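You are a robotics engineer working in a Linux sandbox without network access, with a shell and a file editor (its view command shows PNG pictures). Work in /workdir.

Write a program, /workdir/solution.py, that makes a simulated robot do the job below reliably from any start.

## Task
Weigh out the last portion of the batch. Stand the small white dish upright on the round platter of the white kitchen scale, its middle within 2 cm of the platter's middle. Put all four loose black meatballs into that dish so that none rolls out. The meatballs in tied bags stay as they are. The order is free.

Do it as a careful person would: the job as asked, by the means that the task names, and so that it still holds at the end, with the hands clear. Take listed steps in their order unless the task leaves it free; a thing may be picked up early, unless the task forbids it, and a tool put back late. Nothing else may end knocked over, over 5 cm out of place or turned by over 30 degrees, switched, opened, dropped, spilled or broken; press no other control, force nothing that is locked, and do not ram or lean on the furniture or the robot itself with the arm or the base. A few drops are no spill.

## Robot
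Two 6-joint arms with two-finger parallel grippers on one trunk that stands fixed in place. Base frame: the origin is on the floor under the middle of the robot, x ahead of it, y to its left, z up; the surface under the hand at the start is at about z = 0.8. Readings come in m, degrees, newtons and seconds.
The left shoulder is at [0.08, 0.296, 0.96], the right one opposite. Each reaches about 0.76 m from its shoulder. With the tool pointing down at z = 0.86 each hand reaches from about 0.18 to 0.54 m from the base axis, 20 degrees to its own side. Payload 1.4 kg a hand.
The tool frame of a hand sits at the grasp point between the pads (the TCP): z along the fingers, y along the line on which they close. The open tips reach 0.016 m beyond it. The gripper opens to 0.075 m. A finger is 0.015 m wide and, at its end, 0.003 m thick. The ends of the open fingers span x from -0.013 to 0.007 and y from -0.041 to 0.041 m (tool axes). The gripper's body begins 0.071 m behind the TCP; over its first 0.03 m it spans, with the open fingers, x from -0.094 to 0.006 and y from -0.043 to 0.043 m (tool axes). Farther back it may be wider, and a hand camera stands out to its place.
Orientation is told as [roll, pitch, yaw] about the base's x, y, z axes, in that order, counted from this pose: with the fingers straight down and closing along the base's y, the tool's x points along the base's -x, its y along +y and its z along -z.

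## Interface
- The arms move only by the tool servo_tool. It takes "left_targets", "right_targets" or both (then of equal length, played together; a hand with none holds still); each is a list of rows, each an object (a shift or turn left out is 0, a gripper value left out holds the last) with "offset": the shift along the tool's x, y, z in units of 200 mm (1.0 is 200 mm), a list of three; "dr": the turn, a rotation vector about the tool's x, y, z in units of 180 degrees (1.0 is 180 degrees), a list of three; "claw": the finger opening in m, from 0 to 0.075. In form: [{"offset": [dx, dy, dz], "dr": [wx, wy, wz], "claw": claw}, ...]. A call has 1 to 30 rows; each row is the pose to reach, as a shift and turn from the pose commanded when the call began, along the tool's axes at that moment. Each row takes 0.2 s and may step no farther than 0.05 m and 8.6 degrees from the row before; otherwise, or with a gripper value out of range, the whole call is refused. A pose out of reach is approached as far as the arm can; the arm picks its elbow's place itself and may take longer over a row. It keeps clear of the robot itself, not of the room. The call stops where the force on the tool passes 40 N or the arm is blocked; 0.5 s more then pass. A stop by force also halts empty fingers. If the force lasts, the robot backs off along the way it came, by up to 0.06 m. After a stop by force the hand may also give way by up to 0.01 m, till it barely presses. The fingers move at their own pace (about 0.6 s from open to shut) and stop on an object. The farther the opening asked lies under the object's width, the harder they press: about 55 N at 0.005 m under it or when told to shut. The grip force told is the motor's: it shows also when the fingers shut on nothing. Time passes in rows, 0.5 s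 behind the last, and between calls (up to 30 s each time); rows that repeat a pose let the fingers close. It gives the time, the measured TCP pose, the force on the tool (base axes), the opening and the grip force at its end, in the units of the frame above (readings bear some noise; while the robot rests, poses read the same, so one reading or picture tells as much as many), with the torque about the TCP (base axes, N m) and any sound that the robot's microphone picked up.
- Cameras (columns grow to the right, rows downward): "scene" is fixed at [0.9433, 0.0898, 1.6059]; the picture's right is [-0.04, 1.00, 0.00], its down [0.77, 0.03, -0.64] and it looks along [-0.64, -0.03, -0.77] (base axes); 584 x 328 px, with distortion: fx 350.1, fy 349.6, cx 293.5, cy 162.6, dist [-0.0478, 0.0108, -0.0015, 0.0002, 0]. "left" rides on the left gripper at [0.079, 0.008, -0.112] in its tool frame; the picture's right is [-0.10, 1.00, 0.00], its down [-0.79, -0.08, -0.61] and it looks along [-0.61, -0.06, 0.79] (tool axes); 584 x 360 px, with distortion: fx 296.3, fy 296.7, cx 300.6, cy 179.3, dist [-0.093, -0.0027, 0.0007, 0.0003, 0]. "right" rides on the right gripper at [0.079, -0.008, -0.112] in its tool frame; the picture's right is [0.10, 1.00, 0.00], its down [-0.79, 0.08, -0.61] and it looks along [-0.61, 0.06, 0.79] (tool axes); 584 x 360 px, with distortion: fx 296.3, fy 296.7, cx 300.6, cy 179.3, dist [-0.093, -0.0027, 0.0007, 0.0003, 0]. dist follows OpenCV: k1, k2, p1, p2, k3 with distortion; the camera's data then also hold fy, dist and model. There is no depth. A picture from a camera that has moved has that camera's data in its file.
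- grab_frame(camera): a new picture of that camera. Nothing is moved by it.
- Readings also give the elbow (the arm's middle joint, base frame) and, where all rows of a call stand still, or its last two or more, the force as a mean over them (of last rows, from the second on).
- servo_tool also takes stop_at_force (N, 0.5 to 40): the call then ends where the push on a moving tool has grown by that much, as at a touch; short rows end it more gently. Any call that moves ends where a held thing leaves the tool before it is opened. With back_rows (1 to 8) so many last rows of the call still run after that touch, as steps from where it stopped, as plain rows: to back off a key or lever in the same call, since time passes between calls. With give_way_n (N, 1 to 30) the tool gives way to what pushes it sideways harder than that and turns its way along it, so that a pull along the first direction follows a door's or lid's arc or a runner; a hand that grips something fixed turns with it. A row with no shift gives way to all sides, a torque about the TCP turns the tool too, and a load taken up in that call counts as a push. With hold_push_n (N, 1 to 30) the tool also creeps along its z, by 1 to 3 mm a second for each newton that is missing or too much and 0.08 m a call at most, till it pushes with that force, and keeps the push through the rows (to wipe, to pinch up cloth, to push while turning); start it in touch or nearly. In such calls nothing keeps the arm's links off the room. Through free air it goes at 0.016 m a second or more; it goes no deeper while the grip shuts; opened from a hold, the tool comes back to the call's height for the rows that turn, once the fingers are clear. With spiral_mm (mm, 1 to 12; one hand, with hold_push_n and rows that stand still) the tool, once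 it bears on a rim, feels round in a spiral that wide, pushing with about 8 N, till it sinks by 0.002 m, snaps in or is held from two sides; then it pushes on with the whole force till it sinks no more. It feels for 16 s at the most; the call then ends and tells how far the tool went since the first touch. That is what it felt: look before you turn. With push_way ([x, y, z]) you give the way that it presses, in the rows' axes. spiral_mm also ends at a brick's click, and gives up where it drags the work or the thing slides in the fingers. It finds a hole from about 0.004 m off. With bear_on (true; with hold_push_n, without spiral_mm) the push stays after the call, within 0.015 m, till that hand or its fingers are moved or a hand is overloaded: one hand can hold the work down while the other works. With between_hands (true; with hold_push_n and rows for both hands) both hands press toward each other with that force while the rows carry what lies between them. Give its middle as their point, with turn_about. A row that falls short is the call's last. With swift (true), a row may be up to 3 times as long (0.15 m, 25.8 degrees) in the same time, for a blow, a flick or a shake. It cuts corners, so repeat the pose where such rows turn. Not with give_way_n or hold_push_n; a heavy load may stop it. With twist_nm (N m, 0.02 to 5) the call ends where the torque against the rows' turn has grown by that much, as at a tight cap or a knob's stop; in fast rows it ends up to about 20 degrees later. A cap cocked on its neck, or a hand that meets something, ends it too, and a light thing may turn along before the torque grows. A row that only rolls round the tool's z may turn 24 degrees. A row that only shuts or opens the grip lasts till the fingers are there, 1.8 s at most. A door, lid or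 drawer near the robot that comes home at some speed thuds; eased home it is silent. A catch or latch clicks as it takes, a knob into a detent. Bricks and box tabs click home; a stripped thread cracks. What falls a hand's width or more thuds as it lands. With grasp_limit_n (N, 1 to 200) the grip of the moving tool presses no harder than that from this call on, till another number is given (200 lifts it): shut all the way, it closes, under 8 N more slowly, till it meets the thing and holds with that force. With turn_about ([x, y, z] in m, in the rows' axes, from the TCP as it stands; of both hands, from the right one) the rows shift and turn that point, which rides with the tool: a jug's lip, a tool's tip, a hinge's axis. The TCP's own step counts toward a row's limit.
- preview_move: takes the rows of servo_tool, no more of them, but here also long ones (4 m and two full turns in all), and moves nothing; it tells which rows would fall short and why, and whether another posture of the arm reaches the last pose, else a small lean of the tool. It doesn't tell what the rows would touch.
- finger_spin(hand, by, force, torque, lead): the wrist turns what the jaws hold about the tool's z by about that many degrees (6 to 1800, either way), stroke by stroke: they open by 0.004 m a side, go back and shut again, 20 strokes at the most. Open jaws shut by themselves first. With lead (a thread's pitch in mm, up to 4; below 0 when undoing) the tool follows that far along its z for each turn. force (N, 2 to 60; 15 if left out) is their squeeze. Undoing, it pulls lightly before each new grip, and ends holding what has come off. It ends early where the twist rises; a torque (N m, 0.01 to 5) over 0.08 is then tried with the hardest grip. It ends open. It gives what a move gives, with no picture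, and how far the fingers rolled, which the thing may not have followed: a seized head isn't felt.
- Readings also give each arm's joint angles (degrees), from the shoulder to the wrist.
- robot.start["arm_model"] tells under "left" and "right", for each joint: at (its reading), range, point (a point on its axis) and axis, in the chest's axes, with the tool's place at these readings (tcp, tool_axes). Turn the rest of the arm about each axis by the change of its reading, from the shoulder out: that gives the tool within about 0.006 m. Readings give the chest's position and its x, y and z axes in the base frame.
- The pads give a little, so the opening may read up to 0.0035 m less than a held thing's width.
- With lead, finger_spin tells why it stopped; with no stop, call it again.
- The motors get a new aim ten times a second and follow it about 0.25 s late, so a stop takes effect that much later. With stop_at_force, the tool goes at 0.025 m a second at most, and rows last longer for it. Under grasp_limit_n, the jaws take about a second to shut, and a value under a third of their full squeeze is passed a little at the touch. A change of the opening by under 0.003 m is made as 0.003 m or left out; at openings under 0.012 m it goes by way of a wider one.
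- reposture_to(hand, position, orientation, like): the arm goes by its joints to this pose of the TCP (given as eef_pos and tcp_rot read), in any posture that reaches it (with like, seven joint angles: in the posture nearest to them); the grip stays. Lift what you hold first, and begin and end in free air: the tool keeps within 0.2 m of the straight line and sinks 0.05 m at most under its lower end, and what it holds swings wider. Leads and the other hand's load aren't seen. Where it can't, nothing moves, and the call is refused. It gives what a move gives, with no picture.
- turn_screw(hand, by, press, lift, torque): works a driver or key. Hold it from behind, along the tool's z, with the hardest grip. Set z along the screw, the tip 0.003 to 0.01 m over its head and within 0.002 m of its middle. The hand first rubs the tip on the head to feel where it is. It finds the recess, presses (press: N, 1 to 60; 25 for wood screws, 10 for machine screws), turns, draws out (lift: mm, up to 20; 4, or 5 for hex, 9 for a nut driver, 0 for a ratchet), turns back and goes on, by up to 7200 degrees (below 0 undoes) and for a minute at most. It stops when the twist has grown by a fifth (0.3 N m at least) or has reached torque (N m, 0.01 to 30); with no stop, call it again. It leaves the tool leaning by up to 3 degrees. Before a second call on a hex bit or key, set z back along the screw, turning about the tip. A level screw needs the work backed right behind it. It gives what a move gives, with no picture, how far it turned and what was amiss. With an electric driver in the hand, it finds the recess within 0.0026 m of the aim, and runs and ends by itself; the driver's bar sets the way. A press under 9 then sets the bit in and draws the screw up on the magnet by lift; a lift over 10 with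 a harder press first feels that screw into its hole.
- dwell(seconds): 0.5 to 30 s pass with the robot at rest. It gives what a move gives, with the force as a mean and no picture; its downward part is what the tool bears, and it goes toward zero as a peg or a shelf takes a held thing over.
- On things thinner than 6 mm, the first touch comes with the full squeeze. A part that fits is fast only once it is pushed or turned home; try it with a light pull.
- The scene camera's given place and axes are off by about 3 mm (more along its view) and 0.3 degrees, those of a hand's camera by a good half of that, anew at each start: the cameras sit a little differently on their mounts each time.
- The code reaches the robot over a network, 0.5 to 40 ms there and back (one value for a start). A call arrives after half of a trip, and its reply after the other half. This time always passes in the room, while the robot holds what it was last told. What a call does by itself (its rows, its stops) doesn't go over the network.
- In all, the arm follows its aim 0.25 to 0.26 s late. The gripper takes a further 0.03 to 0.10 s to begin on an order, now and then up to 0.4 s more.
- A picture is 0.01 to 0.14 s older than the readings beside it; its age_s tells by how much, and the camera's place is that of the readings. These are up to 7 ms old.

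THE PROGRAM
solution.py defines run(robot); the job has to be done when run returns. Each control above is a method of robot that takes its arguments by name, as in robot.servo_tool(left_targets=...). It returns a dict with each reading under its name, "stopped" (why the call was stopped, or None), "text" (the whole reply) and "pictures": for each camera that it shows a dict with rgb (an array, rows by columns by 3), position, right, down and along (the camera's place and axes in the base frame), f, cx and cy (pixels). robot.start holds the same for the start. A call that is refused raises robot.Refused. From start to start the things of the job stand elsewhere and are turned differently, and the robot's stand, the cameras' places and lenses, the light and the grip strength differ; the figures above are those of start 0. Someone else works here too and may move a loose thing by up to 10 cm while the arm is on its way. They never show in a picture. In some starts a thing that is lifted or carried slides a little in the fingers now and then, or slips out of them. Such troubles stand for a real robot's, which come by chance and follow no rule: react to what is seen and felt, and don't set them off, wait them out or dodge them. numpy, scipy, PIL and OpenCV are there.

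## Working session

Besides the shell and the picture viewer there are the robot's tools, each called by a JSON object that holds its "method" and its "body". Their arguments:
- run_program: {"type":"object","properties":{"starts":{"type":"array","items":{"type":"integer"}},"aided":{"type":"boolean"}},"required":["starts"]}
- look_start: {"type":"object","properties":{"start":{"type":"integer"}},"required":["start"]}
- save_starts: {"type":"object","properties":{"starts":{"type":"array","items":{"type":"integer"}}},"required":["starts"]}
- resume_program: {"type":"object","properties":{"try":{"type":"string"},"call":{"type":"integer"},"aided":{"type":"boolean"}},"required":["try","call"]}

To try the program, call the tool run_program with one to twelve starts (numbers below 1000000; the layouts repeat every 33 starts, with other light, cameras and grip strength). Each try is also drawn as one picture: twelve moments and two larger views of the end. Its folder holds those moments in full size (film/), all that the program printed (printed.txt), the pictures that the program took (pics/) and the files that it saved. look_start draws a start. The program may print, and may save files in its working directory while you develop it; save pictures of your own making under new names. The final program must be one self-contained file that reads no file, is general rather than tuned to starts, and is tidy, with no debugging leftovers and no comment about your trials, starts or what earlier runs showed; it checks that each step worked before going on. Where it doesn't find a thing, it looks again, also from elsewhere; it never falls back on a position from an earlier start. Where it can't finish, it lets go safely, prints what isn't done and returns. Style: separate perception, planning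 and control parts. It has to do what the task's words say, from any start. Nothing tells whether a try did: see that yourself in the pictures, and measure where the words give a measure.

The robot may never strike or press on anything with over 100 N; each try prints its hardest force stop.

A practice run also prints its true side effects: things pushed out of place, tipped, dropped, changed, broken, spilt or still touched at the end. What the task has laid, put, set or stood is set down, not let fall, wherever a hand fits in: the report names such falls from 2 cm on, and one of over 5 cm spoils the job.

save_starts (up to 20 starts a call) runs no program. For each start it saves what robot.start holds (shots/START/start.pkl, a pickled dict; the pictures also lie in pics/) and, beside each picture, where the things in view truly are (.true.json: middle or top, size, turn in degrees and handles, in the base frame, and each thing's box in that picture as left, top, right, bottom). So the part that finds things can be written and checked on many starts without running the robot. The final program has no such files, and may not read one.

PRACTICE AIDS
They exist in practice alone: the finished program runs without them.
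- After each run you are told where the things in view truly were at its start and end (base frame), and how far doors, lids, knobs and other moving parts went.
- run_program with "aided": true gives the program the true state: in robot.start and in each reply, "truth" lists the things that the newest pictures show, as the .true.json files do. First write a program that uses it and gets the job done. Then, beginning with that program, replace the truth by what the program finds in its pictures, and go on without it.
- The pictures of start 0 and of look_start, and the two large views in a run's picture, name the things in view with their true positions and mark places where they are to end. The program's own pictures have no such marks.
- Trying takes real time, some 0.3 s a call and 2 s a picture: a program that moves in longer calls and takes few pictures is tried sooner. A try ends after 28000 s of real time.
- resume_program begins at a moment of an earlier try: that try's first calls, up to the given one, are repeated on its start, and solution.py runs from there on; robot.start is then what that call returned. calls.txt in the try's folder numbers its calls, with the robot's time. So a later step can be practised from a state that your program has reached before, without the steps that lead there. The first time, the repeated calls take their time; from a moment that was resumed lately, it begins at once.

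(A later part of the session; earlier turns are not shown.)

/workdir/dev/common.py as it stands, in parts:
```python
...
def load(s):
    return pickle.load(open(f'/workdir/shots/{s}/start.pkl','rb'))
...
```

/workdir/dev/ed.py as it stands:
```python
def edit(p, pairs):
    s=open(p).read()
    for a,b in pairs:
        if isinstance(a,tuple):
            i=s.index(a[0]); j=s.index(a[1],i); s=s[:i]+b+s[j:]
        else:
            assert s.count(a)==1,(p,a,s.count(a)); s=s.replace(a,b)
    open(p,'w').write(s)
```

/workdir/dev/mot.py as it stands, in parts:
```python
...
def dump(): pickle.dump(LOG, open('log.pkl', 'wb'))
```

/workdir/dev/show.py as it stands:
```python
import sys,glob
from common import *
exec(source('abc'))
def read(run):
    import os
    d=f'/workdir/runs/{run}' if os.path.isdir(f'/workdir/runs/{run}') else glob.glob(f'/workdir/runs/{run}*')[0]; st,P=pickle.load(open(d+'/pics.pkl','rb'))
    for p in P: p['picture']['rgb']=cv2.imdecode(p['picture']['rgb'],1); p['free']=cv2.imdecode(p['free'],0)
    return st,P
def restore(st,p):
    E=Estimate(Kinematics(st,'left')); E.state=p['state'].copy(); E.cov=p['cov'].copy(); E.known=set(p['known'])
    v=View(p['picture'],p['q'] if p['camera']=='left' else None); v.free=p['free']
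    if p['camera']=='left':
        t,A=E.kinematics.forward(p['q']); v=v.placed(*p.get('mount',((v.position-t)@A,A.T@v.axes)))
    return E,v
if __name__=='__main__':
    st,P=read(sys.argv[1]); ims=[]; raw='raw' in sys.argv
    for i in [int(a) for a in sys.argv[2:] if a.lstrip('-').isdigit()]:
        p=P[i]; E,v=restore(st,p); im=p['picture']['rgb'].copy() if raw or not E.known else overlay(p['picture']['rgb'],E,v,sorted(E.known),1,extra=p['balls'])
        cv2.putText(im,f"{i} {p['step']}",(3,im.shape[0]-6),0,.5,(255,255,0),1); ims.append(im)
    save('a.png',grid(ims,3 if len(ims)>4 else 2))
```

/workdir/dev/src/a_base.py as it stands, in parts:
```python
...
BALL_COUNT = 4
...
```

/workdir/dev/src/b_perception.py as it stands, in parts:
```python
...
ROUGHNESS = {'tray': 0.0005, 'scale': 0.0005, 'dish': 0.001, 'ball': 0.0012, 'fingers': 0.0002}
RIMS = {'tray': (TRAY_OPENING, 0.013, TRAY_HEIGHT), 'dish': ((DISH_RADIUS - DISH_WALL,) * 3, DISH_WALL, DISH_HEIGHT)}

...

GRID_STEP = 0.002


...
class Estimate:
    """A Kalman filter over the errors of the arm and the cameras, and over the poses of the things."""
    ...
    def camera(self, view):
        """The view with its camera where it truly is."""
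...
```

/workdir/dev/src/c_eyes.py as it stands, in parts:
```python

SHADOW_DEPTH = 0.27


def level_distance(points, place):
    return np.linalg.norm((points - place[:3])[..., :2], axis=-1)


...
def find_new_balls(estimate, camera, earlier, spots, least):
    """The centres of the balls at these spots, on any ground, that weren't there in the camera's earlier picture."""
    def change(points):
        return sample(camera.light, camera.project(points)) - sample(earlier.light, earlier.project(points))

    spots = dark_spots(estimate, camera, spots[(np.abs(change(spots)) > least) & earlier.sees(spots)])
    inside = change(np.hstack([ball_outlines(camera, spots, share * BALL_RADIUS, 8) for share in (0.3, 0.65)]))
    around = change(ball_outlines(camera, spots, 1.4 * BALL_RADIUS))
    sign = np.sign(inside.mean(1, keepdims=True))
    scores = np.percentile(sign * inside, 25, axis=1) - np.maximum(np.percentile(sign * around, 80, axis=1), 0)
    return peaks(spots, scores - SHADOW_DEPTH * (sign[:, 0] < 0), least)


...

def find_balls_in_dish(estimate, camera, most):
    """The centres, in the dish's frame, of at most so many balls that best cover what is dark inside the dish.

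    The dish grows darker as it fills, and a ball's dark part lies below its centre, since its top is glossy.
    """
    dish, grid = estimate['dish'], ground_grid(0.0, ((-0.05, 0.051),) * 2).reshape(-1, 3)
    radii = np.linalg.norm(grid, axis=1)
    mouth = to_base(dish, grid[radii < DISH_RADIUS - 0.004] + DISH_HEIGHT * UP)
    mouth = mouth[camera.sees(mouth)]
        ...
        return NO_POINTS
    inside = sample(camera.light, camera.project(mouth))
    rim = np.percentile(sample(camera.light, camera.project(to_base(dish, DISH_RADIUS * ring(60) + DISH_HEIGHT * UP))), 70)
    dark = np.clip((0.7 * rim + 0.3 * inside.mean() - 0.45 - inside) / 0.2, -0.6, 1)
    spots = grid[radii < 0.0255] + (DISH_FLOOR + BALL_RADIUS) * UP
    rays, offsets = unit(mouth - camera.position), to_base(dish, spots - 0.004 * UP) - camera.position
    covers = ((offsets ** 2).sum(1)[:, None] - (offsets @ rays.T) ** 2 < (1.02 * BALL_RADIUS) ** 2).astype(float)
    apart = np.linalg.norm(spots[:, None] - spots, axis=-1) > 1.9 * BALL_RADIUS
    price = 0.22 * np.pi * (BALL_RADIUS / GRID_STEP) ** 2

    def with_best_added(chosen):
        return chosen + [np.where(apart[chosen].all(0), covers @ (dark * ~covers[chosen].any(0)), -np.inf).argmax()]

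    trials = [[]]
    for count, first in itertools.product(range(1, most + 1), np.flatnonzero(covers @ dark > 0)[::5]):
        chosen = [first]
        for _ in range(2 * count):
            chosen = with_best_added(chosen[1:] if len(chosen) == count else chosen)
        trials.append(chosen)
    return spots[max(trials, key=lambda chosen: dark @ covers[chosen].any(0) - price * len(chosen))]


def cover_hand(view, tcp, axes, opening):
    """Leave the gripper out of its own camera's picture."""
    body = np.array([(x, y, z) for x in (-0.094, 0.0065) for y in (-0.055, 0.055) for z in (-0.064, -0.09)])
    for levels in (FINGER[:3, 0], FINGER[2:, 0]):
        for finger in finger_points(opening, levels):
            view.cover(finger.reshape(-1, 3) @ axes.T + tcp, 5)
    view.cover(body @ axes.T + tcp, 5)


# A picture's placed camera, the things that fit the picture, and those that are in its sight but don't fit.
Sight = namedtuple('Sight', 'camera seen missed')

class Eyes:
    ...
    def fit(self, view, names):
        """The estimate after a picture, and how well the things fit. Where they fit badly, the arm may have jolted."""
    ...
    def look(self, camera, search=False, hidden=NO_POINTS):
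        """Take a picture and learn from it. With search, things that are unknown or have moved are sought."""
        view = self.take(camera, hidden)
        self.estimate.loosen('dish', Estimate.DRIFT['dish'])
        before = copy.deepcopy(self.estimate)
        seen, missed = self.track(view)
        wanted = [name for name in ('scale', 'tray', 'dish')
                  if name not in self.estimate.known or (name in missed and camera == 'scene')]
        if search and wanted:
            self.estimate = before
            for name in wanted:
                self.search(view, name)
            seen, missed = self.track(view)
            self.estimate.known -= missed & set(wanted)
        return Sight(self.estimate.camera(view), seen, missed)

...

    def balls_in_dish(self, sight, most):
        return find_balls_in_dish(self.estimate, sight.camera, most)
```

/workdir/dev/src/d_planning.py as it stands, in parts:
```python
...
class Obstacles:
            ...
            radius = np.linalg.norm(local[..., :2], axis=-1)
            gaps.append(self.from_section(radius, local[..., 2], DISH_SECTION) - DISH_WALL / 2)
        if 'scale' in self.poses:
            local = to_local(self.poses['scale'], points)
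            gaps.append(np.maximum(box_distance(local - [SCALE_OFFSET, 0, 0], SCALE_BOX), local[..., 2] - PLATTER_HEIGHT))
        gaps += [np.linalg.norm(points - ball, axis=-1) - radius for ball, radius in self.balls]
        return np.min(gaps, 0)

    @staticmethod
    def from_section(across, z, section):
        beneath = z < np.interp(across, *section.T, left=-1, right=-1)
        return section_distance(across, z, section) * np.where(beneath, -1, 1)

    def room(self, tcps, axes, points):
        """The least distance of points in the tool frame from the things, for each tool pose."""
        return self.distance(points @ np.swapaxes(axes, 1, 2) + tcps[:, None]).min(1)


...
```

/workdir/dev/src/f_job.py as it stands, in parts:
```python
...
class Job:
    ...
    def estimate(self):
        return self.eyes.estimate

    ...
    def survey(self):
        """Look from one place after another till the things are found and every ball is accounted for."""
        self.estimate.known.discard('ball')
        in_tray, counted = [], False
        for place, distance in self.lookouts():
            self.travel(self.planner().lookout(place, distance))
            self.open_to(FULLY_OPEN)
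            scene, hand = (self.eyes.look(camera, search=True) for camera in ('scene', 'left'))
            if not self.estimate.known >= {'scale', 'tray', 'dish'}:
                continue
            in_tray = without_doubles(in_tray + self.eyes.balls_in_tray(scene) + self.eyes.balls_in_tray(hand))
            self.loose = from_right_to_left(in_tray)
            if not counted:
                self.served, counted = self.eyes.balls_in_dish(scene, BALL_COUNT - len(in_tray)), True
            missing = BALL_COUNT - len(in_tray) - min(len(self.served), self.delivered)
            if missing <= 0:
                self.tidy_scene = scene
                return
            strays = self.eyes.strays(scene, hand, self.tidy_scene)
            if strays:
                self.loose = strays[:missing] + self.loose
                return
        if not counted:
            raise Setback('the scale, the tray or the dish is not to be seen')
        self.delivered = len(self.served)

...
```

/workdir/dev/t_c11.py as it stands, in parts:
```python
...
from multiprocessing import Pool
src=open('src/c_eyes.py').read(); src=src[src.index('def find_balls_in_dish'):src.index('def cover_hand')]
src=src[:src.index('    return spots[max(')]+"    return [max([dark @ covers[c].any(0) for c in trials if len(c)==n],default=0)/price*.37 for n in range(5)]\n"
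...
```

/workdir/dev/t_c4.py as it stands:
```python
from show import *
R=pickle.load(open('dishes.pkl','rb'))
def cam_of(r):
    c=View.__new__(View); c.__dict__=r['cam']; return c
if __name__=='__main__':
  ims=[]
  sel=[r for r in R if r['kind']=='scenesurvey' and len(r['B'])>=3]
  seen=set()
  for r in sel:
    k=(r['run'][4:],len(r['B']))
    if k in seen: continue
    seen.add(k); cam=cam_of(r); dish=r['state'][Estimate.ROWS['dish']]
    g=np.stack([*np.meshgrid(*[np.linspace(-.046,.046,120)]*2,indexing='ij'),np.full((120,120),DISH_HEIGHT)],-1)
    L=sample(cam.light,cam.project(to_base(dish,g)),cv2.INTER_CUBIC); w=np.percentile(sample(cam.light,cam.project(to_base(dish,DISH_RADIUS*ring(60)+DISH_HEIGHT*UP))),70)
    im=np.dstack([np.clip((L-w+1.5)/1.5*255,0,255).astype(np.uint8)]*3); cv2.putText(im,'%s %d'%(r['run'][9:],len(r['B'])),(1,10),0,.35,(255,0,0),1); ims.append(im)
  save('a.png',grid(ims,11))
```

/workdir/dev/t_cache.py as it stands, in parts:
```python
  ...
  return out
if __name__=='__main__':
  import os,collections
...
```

```bash
cd /workdir/dev; python3 t_cache.py 044_ 045_ 052_ 057_ 070_ 090_ 098_ 099_; cat > t_c12.py <<'P'
from t_c4 import *
import show
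from multiprocessing import Pool
src=open('src/c_eyes.py').read(); src=src[src.index('def find_balls_in_dish'):src.index('def cover_hand')]
src=src[:src.index('    return spots[max(')]+"    return [max([dark @ covers[c].any(0) for c in trials if len(c)==n],default=0)/price*.22 for n in range(5)]\n"
g=dict(show.__dict__); exec(src,g)
def one(r):
    G=g['find_balls_in_dish']({'dish':r['state'][Estimate.ROWS['dish']]},cam_of(r),4); return r['run'],r['i'],r['kind'],len(r['B']),G
if __name__=='__main__':
  with Pool(2) as pool: O=pool.map(one,[r for r in R if 'survey' in r['kind']])
  pickle.dump(O,open('gains.pkl','wb'))
  for kind in ('scenesurvey','leftsurvey'):
    hi=sorted((round(min((G[n]-G[k])/(n-k) for k in range(n)),2),run,i,n) for run,i,kd,n,G in O if kd==kind and n)
    lo=sorted((round(max((G[k]-G[n])/(k-n) for k in range(n+1,5)),2),run,i,n) for run,i,kd,n,G in O if kd==kind and n<4)
    print(kind,len(hi),len(lo)); print(' weakest true',hi[:8]); print(' strongest false',lo[-8:])
P
python3 t_c12.py
```

```text
Counter({('scenesurvey', 0): 140, ('scenesurvey', 4): 108, ('scenesurvey', 3): 89, ('leftsurvey', 0): 82, ('leftsurvey', 4): 68, ('leftserve_ball', 0): 62, ('scenesurvey', 2): 61, ('leftsurvey', 3): 59, ('scenesurvey', 1): 53, ('leftsurvey', 2): 49, ('leftserve_ball', 1): 33, ('leftserve_ball', 3): 28, ('leftserve_ball', 2): 18, ('leftsurvey', 1): 10})
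scenesurvey 311 343
 weakest true [(np.float32(0.2), '098_start8', 46, 4), (np.float32(0.21), '098_start8', 44, 4), (np.float32(0.21), '098_start8', 64, 4), (np.float32(0.22), '098_start8', 58, 4), (np.float32(0.22), '098_start8', 68, 4), (np.float32(0.23), '098_start8', 40, 4), (np.float32(0.23), '098_start8', 66, 4), (np.float32(0.23), '098_start8', 76, 4)]
 strongest false [(np.float32(0.12), '045_start16', 28, 3), (np.float32(0.12), '045_start16', 83, 3), (np.float32(0.12), '045_start16', 91, 3), (np.float32(0.12), '099_start12', 24, 3), (np.float32(0.16), '098_start6', 24, 3), (np.float32(0.19), '098_start9', 28, 2), (np.float32(0.23), '098_start9', 46, 3), (np.float32(0.32), '099_start12', 18, 2)]
leftsurvey 186 200
 weakest true [(np.float32(-0.21), '045_start20', 31, 4), (np.float32(-0.19), '098_start1', 31, 4), (np.float32(-0.14), '045_start23', 53, 4), (np.float32(-0.12), '045_start23', 39, 4), (np.float32(-0.1), '045_start23', 61, 4), (np.float32(-0.08), '045_start23', 65, 4), (np.float32(-0.07), '099_start18', 31, 4), (np.float32(-0.05), '098_start5', 31, 4)]
 strongest false [(np.float32(0.08), '098_start9', 35, 2), (np.float32(0.08), '099_start18', 13, 1), (np.float32(0.11), '057_start29', 25, 3), (np.float32(0.14), '070_start32', 25, 3), (np.float32(0.22), '098_start9', 29, 2), (np.float32(0.29), '098_start9', 47, 3), (np.float32(0.66), '098_start9', 43, 3), (np.float32(0.77), '098_start9', 25, 2)]
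```

```bash
cd /workdir/dev; python3 - <<'P'
import pickle,numpy as np
O=pickle.load(open('gains.pkl','rb'))
for o in O:
    if o[0]=='099_start14' and o[2]=='scenesurvey' and o[3]==4: print(o[:4],np.round(np.diff(o[4]),2))
P
grep -n "SETBACK\|== survey\|in dish" ../runs/098_start9/dbg.txt | head -30
python3 - <<'P'
import sys; sys.path.insert(0,'/workdir/dev')
from ed import edit
edit('/workdir/dev/src/c_eyes.py',[
("""SHADOW_DEPTH = 0.27


def level_distance""","""def level_distance"""),
("""    \"\"\"The centres of the balls at these spots, on any ground, that weren't there in the camera's earlier picture.\"\"\"
""","""    \"\"\"The centres of the balls at these spots, on any ground, that weren't there in the camera's earlier picture.

    A spot that has grown darker has to be darker than a shadow makes it.
    \"\"\"
"""),
("price = 0.22 *","price = 0.19 *"),
("""# A picture's placed camera, the things that fit the picture, and those that are in its sight but don't fit.
Sight = namedtuple('Sight', 'camera seen missed')""","""# The estimate after a picture, its placed camera, the things that fit it, and those in sight that don't fit.
Sight = namedtuple('Sight', 'estimate camera seen missed')"""),
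("return Sight(self.estimate.camera(view), seen, missed)","return Sight(copy.deepcopy(self.estimate), self.estimate.camera(view), seen, missed)"),
("""    def balls_in_dish(self, sight, most):
        return find_balls_in_dish(self.estimate, sight.camera, most)
""","""    @staticmethod
    def balls_in_dish(scene, hand, most):
        sight = scene if 'dish' in scene.seen else hand
        return find_balls_in_dish(sight.estimate, sight.camera, most)
"""),
])
edit('/workdir/dev/src/b_perception.py',[("GRID_STEP = 0.002\n","GRID_STEP = 0.002\n")])
edit('/workdir/dev/src/b_perception.py',[("""RIMS = {""","""SHADOW_DEPTH = 0.27
RIMS = {""")])
edit('/workdir/dev/src/f_job.py',[("self.eyes.balls_in_dish(scene, BALL_COUNT","self.eyes.balls_in_dish(scene, hand, BALL_COUNT")])
edit('/workdir/dev/src/c_eyes.py',[("""    @staticmethod
    def balls_in_dish(scene, hand, most):""","""    def balls_in_dish(self, scene, hand, most):""")])
P
./build.sh
```

```text
('099_start14', 30, 'scenesurvey', 4) [1.07 0.93 0.71 0.33]
('099_start14', 32, 'scenesurvey', 4) [1.17 1.14 1.12 0.88]
('099_start14', 34, 'scenesurvey', 4) [1.1  0.93 0.73 0.35]
('099_start14', 36, 'scenesurvey', 4) [1.09 0.93 0.77 0.35]
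('099_start14', 38, 'scenesurvey', 4) [1.09 0.95 0.72 0.36]
('099_start14', 40, 'scenesurvey', 4) [1.09 0.95 0.73 0.33]
('099_start14', 42, 'scenesurvey', 4) [1.09 0.94 0.72 0.35]
2:   2.8 == survey call 1
14:  14.5   in dish []
46:  44.0 == survey call 31
53:  48.2   in dish []
96: 103.1 == survey call 68
103: 107.0   in dish [[-2, -2]]
144: 147.8 == survey call 103
151: 152.0   in dish [[-2, 2]]
235: 223.9 == survey call 162
242: 227.6   in dish [[18, 16], [-12, 12], [0, -14]]
324: 302.9 == survey call 219
331: 306.6   in dish [[-12, -2], [-6, 22], [8, -14], [18, 16]]
1526 lines
```

```bash
cd /workdir/dev; grep -v "claw\|settled" ../runs/098_start9/dbg.txt | sed -n 40,190p | cut -c1-190 | grep -v "move left" 
```

```text
  41.2   LANDED [ 1.6 -1.3  2.7] ang 0.3 F [4.3, -4.4, 0.5]
  44.0 == survey call 31
  48.2 LOOK #10 scene arm [ 0.3 -0.2  0. ] 0.0deg d[-2.1, 0.6, 0.0] d0.95 s0.78 t0.99 
  48.2 LOOK #11 left arm [-0.8 -2.7  3. ] 0.8deg d[0.7, -0.4, 0.2] f0.40 / d0.77 s0.76 t0.82 
  48.2   balls tray [[546, 174, 814], [587, 230, 815], [573, 118, 815], [538, 233, 814]]
  48.2   balls tray [[547, 174, 814], [588, 230, 815], [540, 232, 814], [575, 119, 815]]
  48.2   in dish []
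  48.2 == take_ball call 35
  48.2   plan take_ball at [573.3 117.8 814.5] off [-1.   5.4  7.4] tilt 24 lean 0 open 44 room 6.6 q [ 17.  62.  45.  58.  69. -58.]
  54.5 LOOK #12 left arm [-0.6  0.3 -1.9] 0.5deg b[0.5, 2.0, -0.1] b0.84 s0.86 t0.58 / b0.78 s0.89 t0.58 
  54.5   plan take_ball at [573.8 119.7 814.4] off [-1.   5.4  7.4] tilt 24 lean 0 open 44 room 6.6 q [ 17.  61.  46.  57.  69. -58.]
  59.0 LOOK #13 left arm [0.4 1.3 0.1] 0.2deg b[-0.3, 0.1, -0.0] b0.75 s0.83 t0.50 / b0.87 s0.85 t0.43 
  62.3   LANDED [0.1 0.4 1.1] ang 1.1 F [1.9, -0.8, 2.2]
  76.8   PINCHED True 0.0274 dq [ 0.1  0.   1.3 -1.5  0.3  0.4]
  78.9 == serve_ball call 58
  78.9   spot [19.8  2.7 30. ] held [-4.  -0.   4.8]
  78.9   plan serve_ball at [464.  -79.  838.6] off [14.5  1.9 33.3] tilt 22 lean -12 open 36 room 3.6 q [42. 57. 44. 55. 98. 61.]
  92.8 LOOK #14 left arm [-0.4  1.5 -1.1] 1.2deg d[-1.0, -0.9, -0.0] d0.88 t0.73 
  95.3 LOOK #15 left arm [-1.7 -2.4  0.2] 0.3deg d[-0.1, 0.1, 0.0] d0.91 
  99.9   LANDED [ 0.9 -0.3 -2.3] ang 1.8 F [4.7, -5.5, 0.8]
 103.1 == survey call 68
 107.0 LOOK #16 scene arm [0.4 0.1 0.2] 0.1deg d[2.8, 1.0, -0.2] d0.93 s0.76 t0.98 
 107.0 LOOK #17 left arm [ 0.1 -0.7  3.3] 1.0deg d[0.8, -2.2, 0.2] f0.34 / d0.73 s0.89 t0.83 
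 107.0   balls tray [[586, 230, 814], [545, 173, 815], [537, 232, 814]]
 107.0   balls tray [[588, 229, 814], [547, 174, 814]]
 107.0   in dish [[-2, -2]]
 107.0 == take_ball call 72
 107.0   plan take_ball at [544.7 173.1 814.5] off [-3.4 -0.3  8.6] tilt 9 lean 0 open 44 room 8.3 q [14. 58. 53. 57. 93. 23.]
 111.5 LOOK #18 left arm [2.1 0.8 0.1] 0.2deg b[-1.2, -0.2, 0.0] b0.94 t0.90 
 111.5   plan take_ball at [543.6 172.9 814.5] off [-3.4 -0.3  8.6] tilt 9 lean 0 open 44 room 8.3 q [15. 57. 55. 57. 93. 23.]
 115.2 LOOK #19 left arm [ 0.1 -0.  -0.2] 0.2deg b[0.0, 0.1, 0.0] b1.00 t0.87 
 117.9   LANDED [ 0.1 -1.5  1.4] ang 0.2 F [-1.9, 1.1, 1.1]
 132.0   PINCHED True 0.0243 dq [ 0.1  0.1  0.2 -0.2  0.1  0.3]
 134.1 == serve_ball call 95
 134.1   spot [19.8 -2.4 36.2] held [-2.6  0.   8.8]
 134.1   plan serve_ball at [466.8 -80.7 838.6] off [13.3 -0.8 42.5] tilt 30 lean 0 open 33 room 6.8 q [ 46.  55.  48.  47. 105.  31.]
 138.9 LOOK #20 left arm [ 0.6 -0.1 -2.6] 0.5deg d[-0.2, -0.3, 0.1] d0.92 t0.58 / d0.88 t0.62 
 141.7 LOOK #21 left arm [-0.7 -2.1  0.1] 0.2deg d[0.4, -0.0, 0.0] d0.96 t0.56 / d0.96 t0.59 
 144.5   LANDED [1.9 0.5 1. ] ang 0.6 F [-7.7, 9.0, -1.9]
 147.8 == survey call 103
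 152.0 LOOK #22 scene arm [-0.5  0.4 -0.1] 0.1deg d[-1.2, 1.8, 0.1] d0.77 s0.78 t0.99 
 152.0 LOOK #23 left arm [0.5 1.3 2.6] 0.4deg  f0.92 / s0.85 t0.90 
 152.0   balls tray [[587, 230, 815], [537, 232, 814]]
 152.0   balls tray [[587, 229, 814], [540, 232, 814]]
 152.0   in dish [[-2, 2]]
 152.0   balls strays []
 155.8 LOOK #24 scene arm [-0.2 -0.   0. ] 0.0deg d[-2.1, -0.1, 0.0] d1.00 t0.97 
 155.8 LOOK #25 left arm [-0.2  2.3 -2.8] 0.2deg d[1.1, -1.2, 0.1] f0.64 / d0.98 
 155.8   balls tray [[586, 230, 814], [537, 232, 814]]
 155.8   balls tray []
 155.8   balls strays []
 159.6 LOOK #26 scene arm [-0.   0.2 -0.1] 0.1deg d[-0.2, 1.3, 0.0] d0.70 s0.75 t0.99 
 159.6 LOOK #27 left arm [ 0.  -0.2  2.8] 0.4deg d[0.8, -0.3, 0.1] f0.62 / d0.87 t0.68 
 159.6   balls tray [[587, 229, 814]]
 159.6   balls tray [[587, 231, 814]]
 159.6   balls strays []
 163.4 LOOK #28 scene arm [-0.1  0.1  0.1] 0.0deg d[-2.1, 0.0, 0.0] d1.00 s0.73 t0.98 
 163.4 LOOK #29 left arm [ 0.2 -0.8 -2.4] 0.6deg d[1.6, -0.3, 0.1] f0.70 / d0.93 s0.85 
 163.4   balls tray [[586, 230, 814], [537, 232, 814]]
 163.4   balls tray []
 163.4   balls strays []
 168.2 LOOK #30 scene arm [-0.   0.1 -0. ] 0.0deg d[-0.1, 0.7, 0.0] d0.70 s0.76 t0.98 
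 168.2 LOOK #31 left arm [1.2 0.4 2.8] 0.3deg d[0.9, -2.1, 0.2] f0.45 / d0.81 s0.90 t0.81 
 168.2   balls tray [[587, 230, 815], [537, 232, 815]]
 168.2   balls tray [[585, 230, 814]]
 168.2   balls strays []
 172.7 LOOK #32 scene arm [ 0.1 -0.2  0.1] 0.0deg d[-0.6, 1.9, 0.1] d0.67 s0.77 t0.98 
 172.7 LOOK #33 left arm [-0.9  0.2 -2.7] 0.4deg d[0.9, -1.0, 0.1] f0.40 / d0.90 s0.88 t0.74 
 172.7   balls tray [[587, 230, 814], [537, 232, 814]]
 172.7   balls tray [[587, 229, 814]]
 172.7   balls strays []
 177.4 LOOK #34 scene arm [ 0. -0. -0.] 0.0deg d[-0.2, 1.2, 0.0] d0.73 s0.78 t0.92 
 177.4 LOOK #35 left arm [0.2 0.3 3.4] 0.2deg d[0.5, -1.6, 0.1] f0.54 / d0.83 s0.77 t0.77 
 177.4   balls tray [[587, 229, 815], [537, 232, 814]]
 177.4   balls tray [[586, 230, 815], [537, 231, 814]]
 177.4   balls strays []
 177.4 == take_ball call 125
 177.4   plan take_ball at [586.6 229.6 814.5] off [-3.8  2.   8.2] tilt 15 lean 0 open 44 room 7.5 q [  8.  59.  50.  53.  85. -16.]
 181.8 LOOK #36 left arm [ 0.3  1.5 -1.2] 0.3deg b[-1.5, 1.8, -0.1] b1.00 t0.73 
 181.8   plan take_ball at [585.1 231.4 814.4] off [-3.6  1.2  8.4] tilt 12 lean 0 open 44 room 7.8 q [ 8. 63. 42. 59. 88. -6.]
 185.2 LOOK #37 left arm [-1.2  0.4 -0.1] 0.3deg b[0.1, -0.3, -0.1] b1.00 t0.71 
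 189.2   LANDED [-2.2  0.8 -4.2] ang 0.8 F [5.0, -0.3, -0.8]
 207.1   PINCHED True 0.0238 dq [ 0.  -0.1 -0.5  0.6  0.   0.1]
 209.3 == serve_ball call 153
 209.3   spot [ 11.9 -15.7  34.7] held [-4.8 -0.   8.4]
 209.3   plan serve_ball at [466.7 -81.  839.6] off [ 6.  -9.9 39.6] tilt 30 lean 0 open 33 room 7.2 q [45. 52. 53. 41. 90.  4.]
 214.9 LOOK #38 left arm [ 0.4 -0.4 -2.1] 0.3deg d[-1.9, 1.3, 0.0] d0.98 
 217.1 LOOK #39 left arm [ 0.6 -0.7  1. ] 0.1deg d[-0.5, -0.1, 0.0] d1.00 
 219.6   LANDED [ 3.6 -4.1  7.5] ang 1.8 F [-0.5, 0.2, 2.5]
 223.9 == survey call 162
 227.6 LOOK #40 scene arm [ 0.1  0.3 -0. ] 0.1deg d[1.1, 1.2, -0.0] d0.86 s0.77 t0.98 
 227.6 LOOK #41 left arm [-0.3 -1.9 -0.1] 0.3deg  f0.92 / s0.85 t0.85 
 227.6   balls tray [[537, 231, 814]]
 227.6   balls tray [[540, 232, 814]]
 227.6   in dish [[18, 16], [-12, 12], [0, -14]]
 227.6   balls strays []
 231.4 LOOK #42 scene arm [-0. -0.  0.] 0.0deg d[-0.1, 0.5, 0.0] d1.00 t0.99 
 231.4 LOOK #43 left arm [ 0.   1.3 -1. ] 0.3deg d[0.8, -0.7, 0.0] f0.61 / d0.97 
 231.4   balls tray [[538, 231, 815]]
 231.4   balls tray []
 231.4   balls strays []
 235.2 LOOK #44 scene arm [-0.   0.1 -0. ] 0.0deg d[0.0, 0.7, 0.0] d0.82 s0.78 t0.98 
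```

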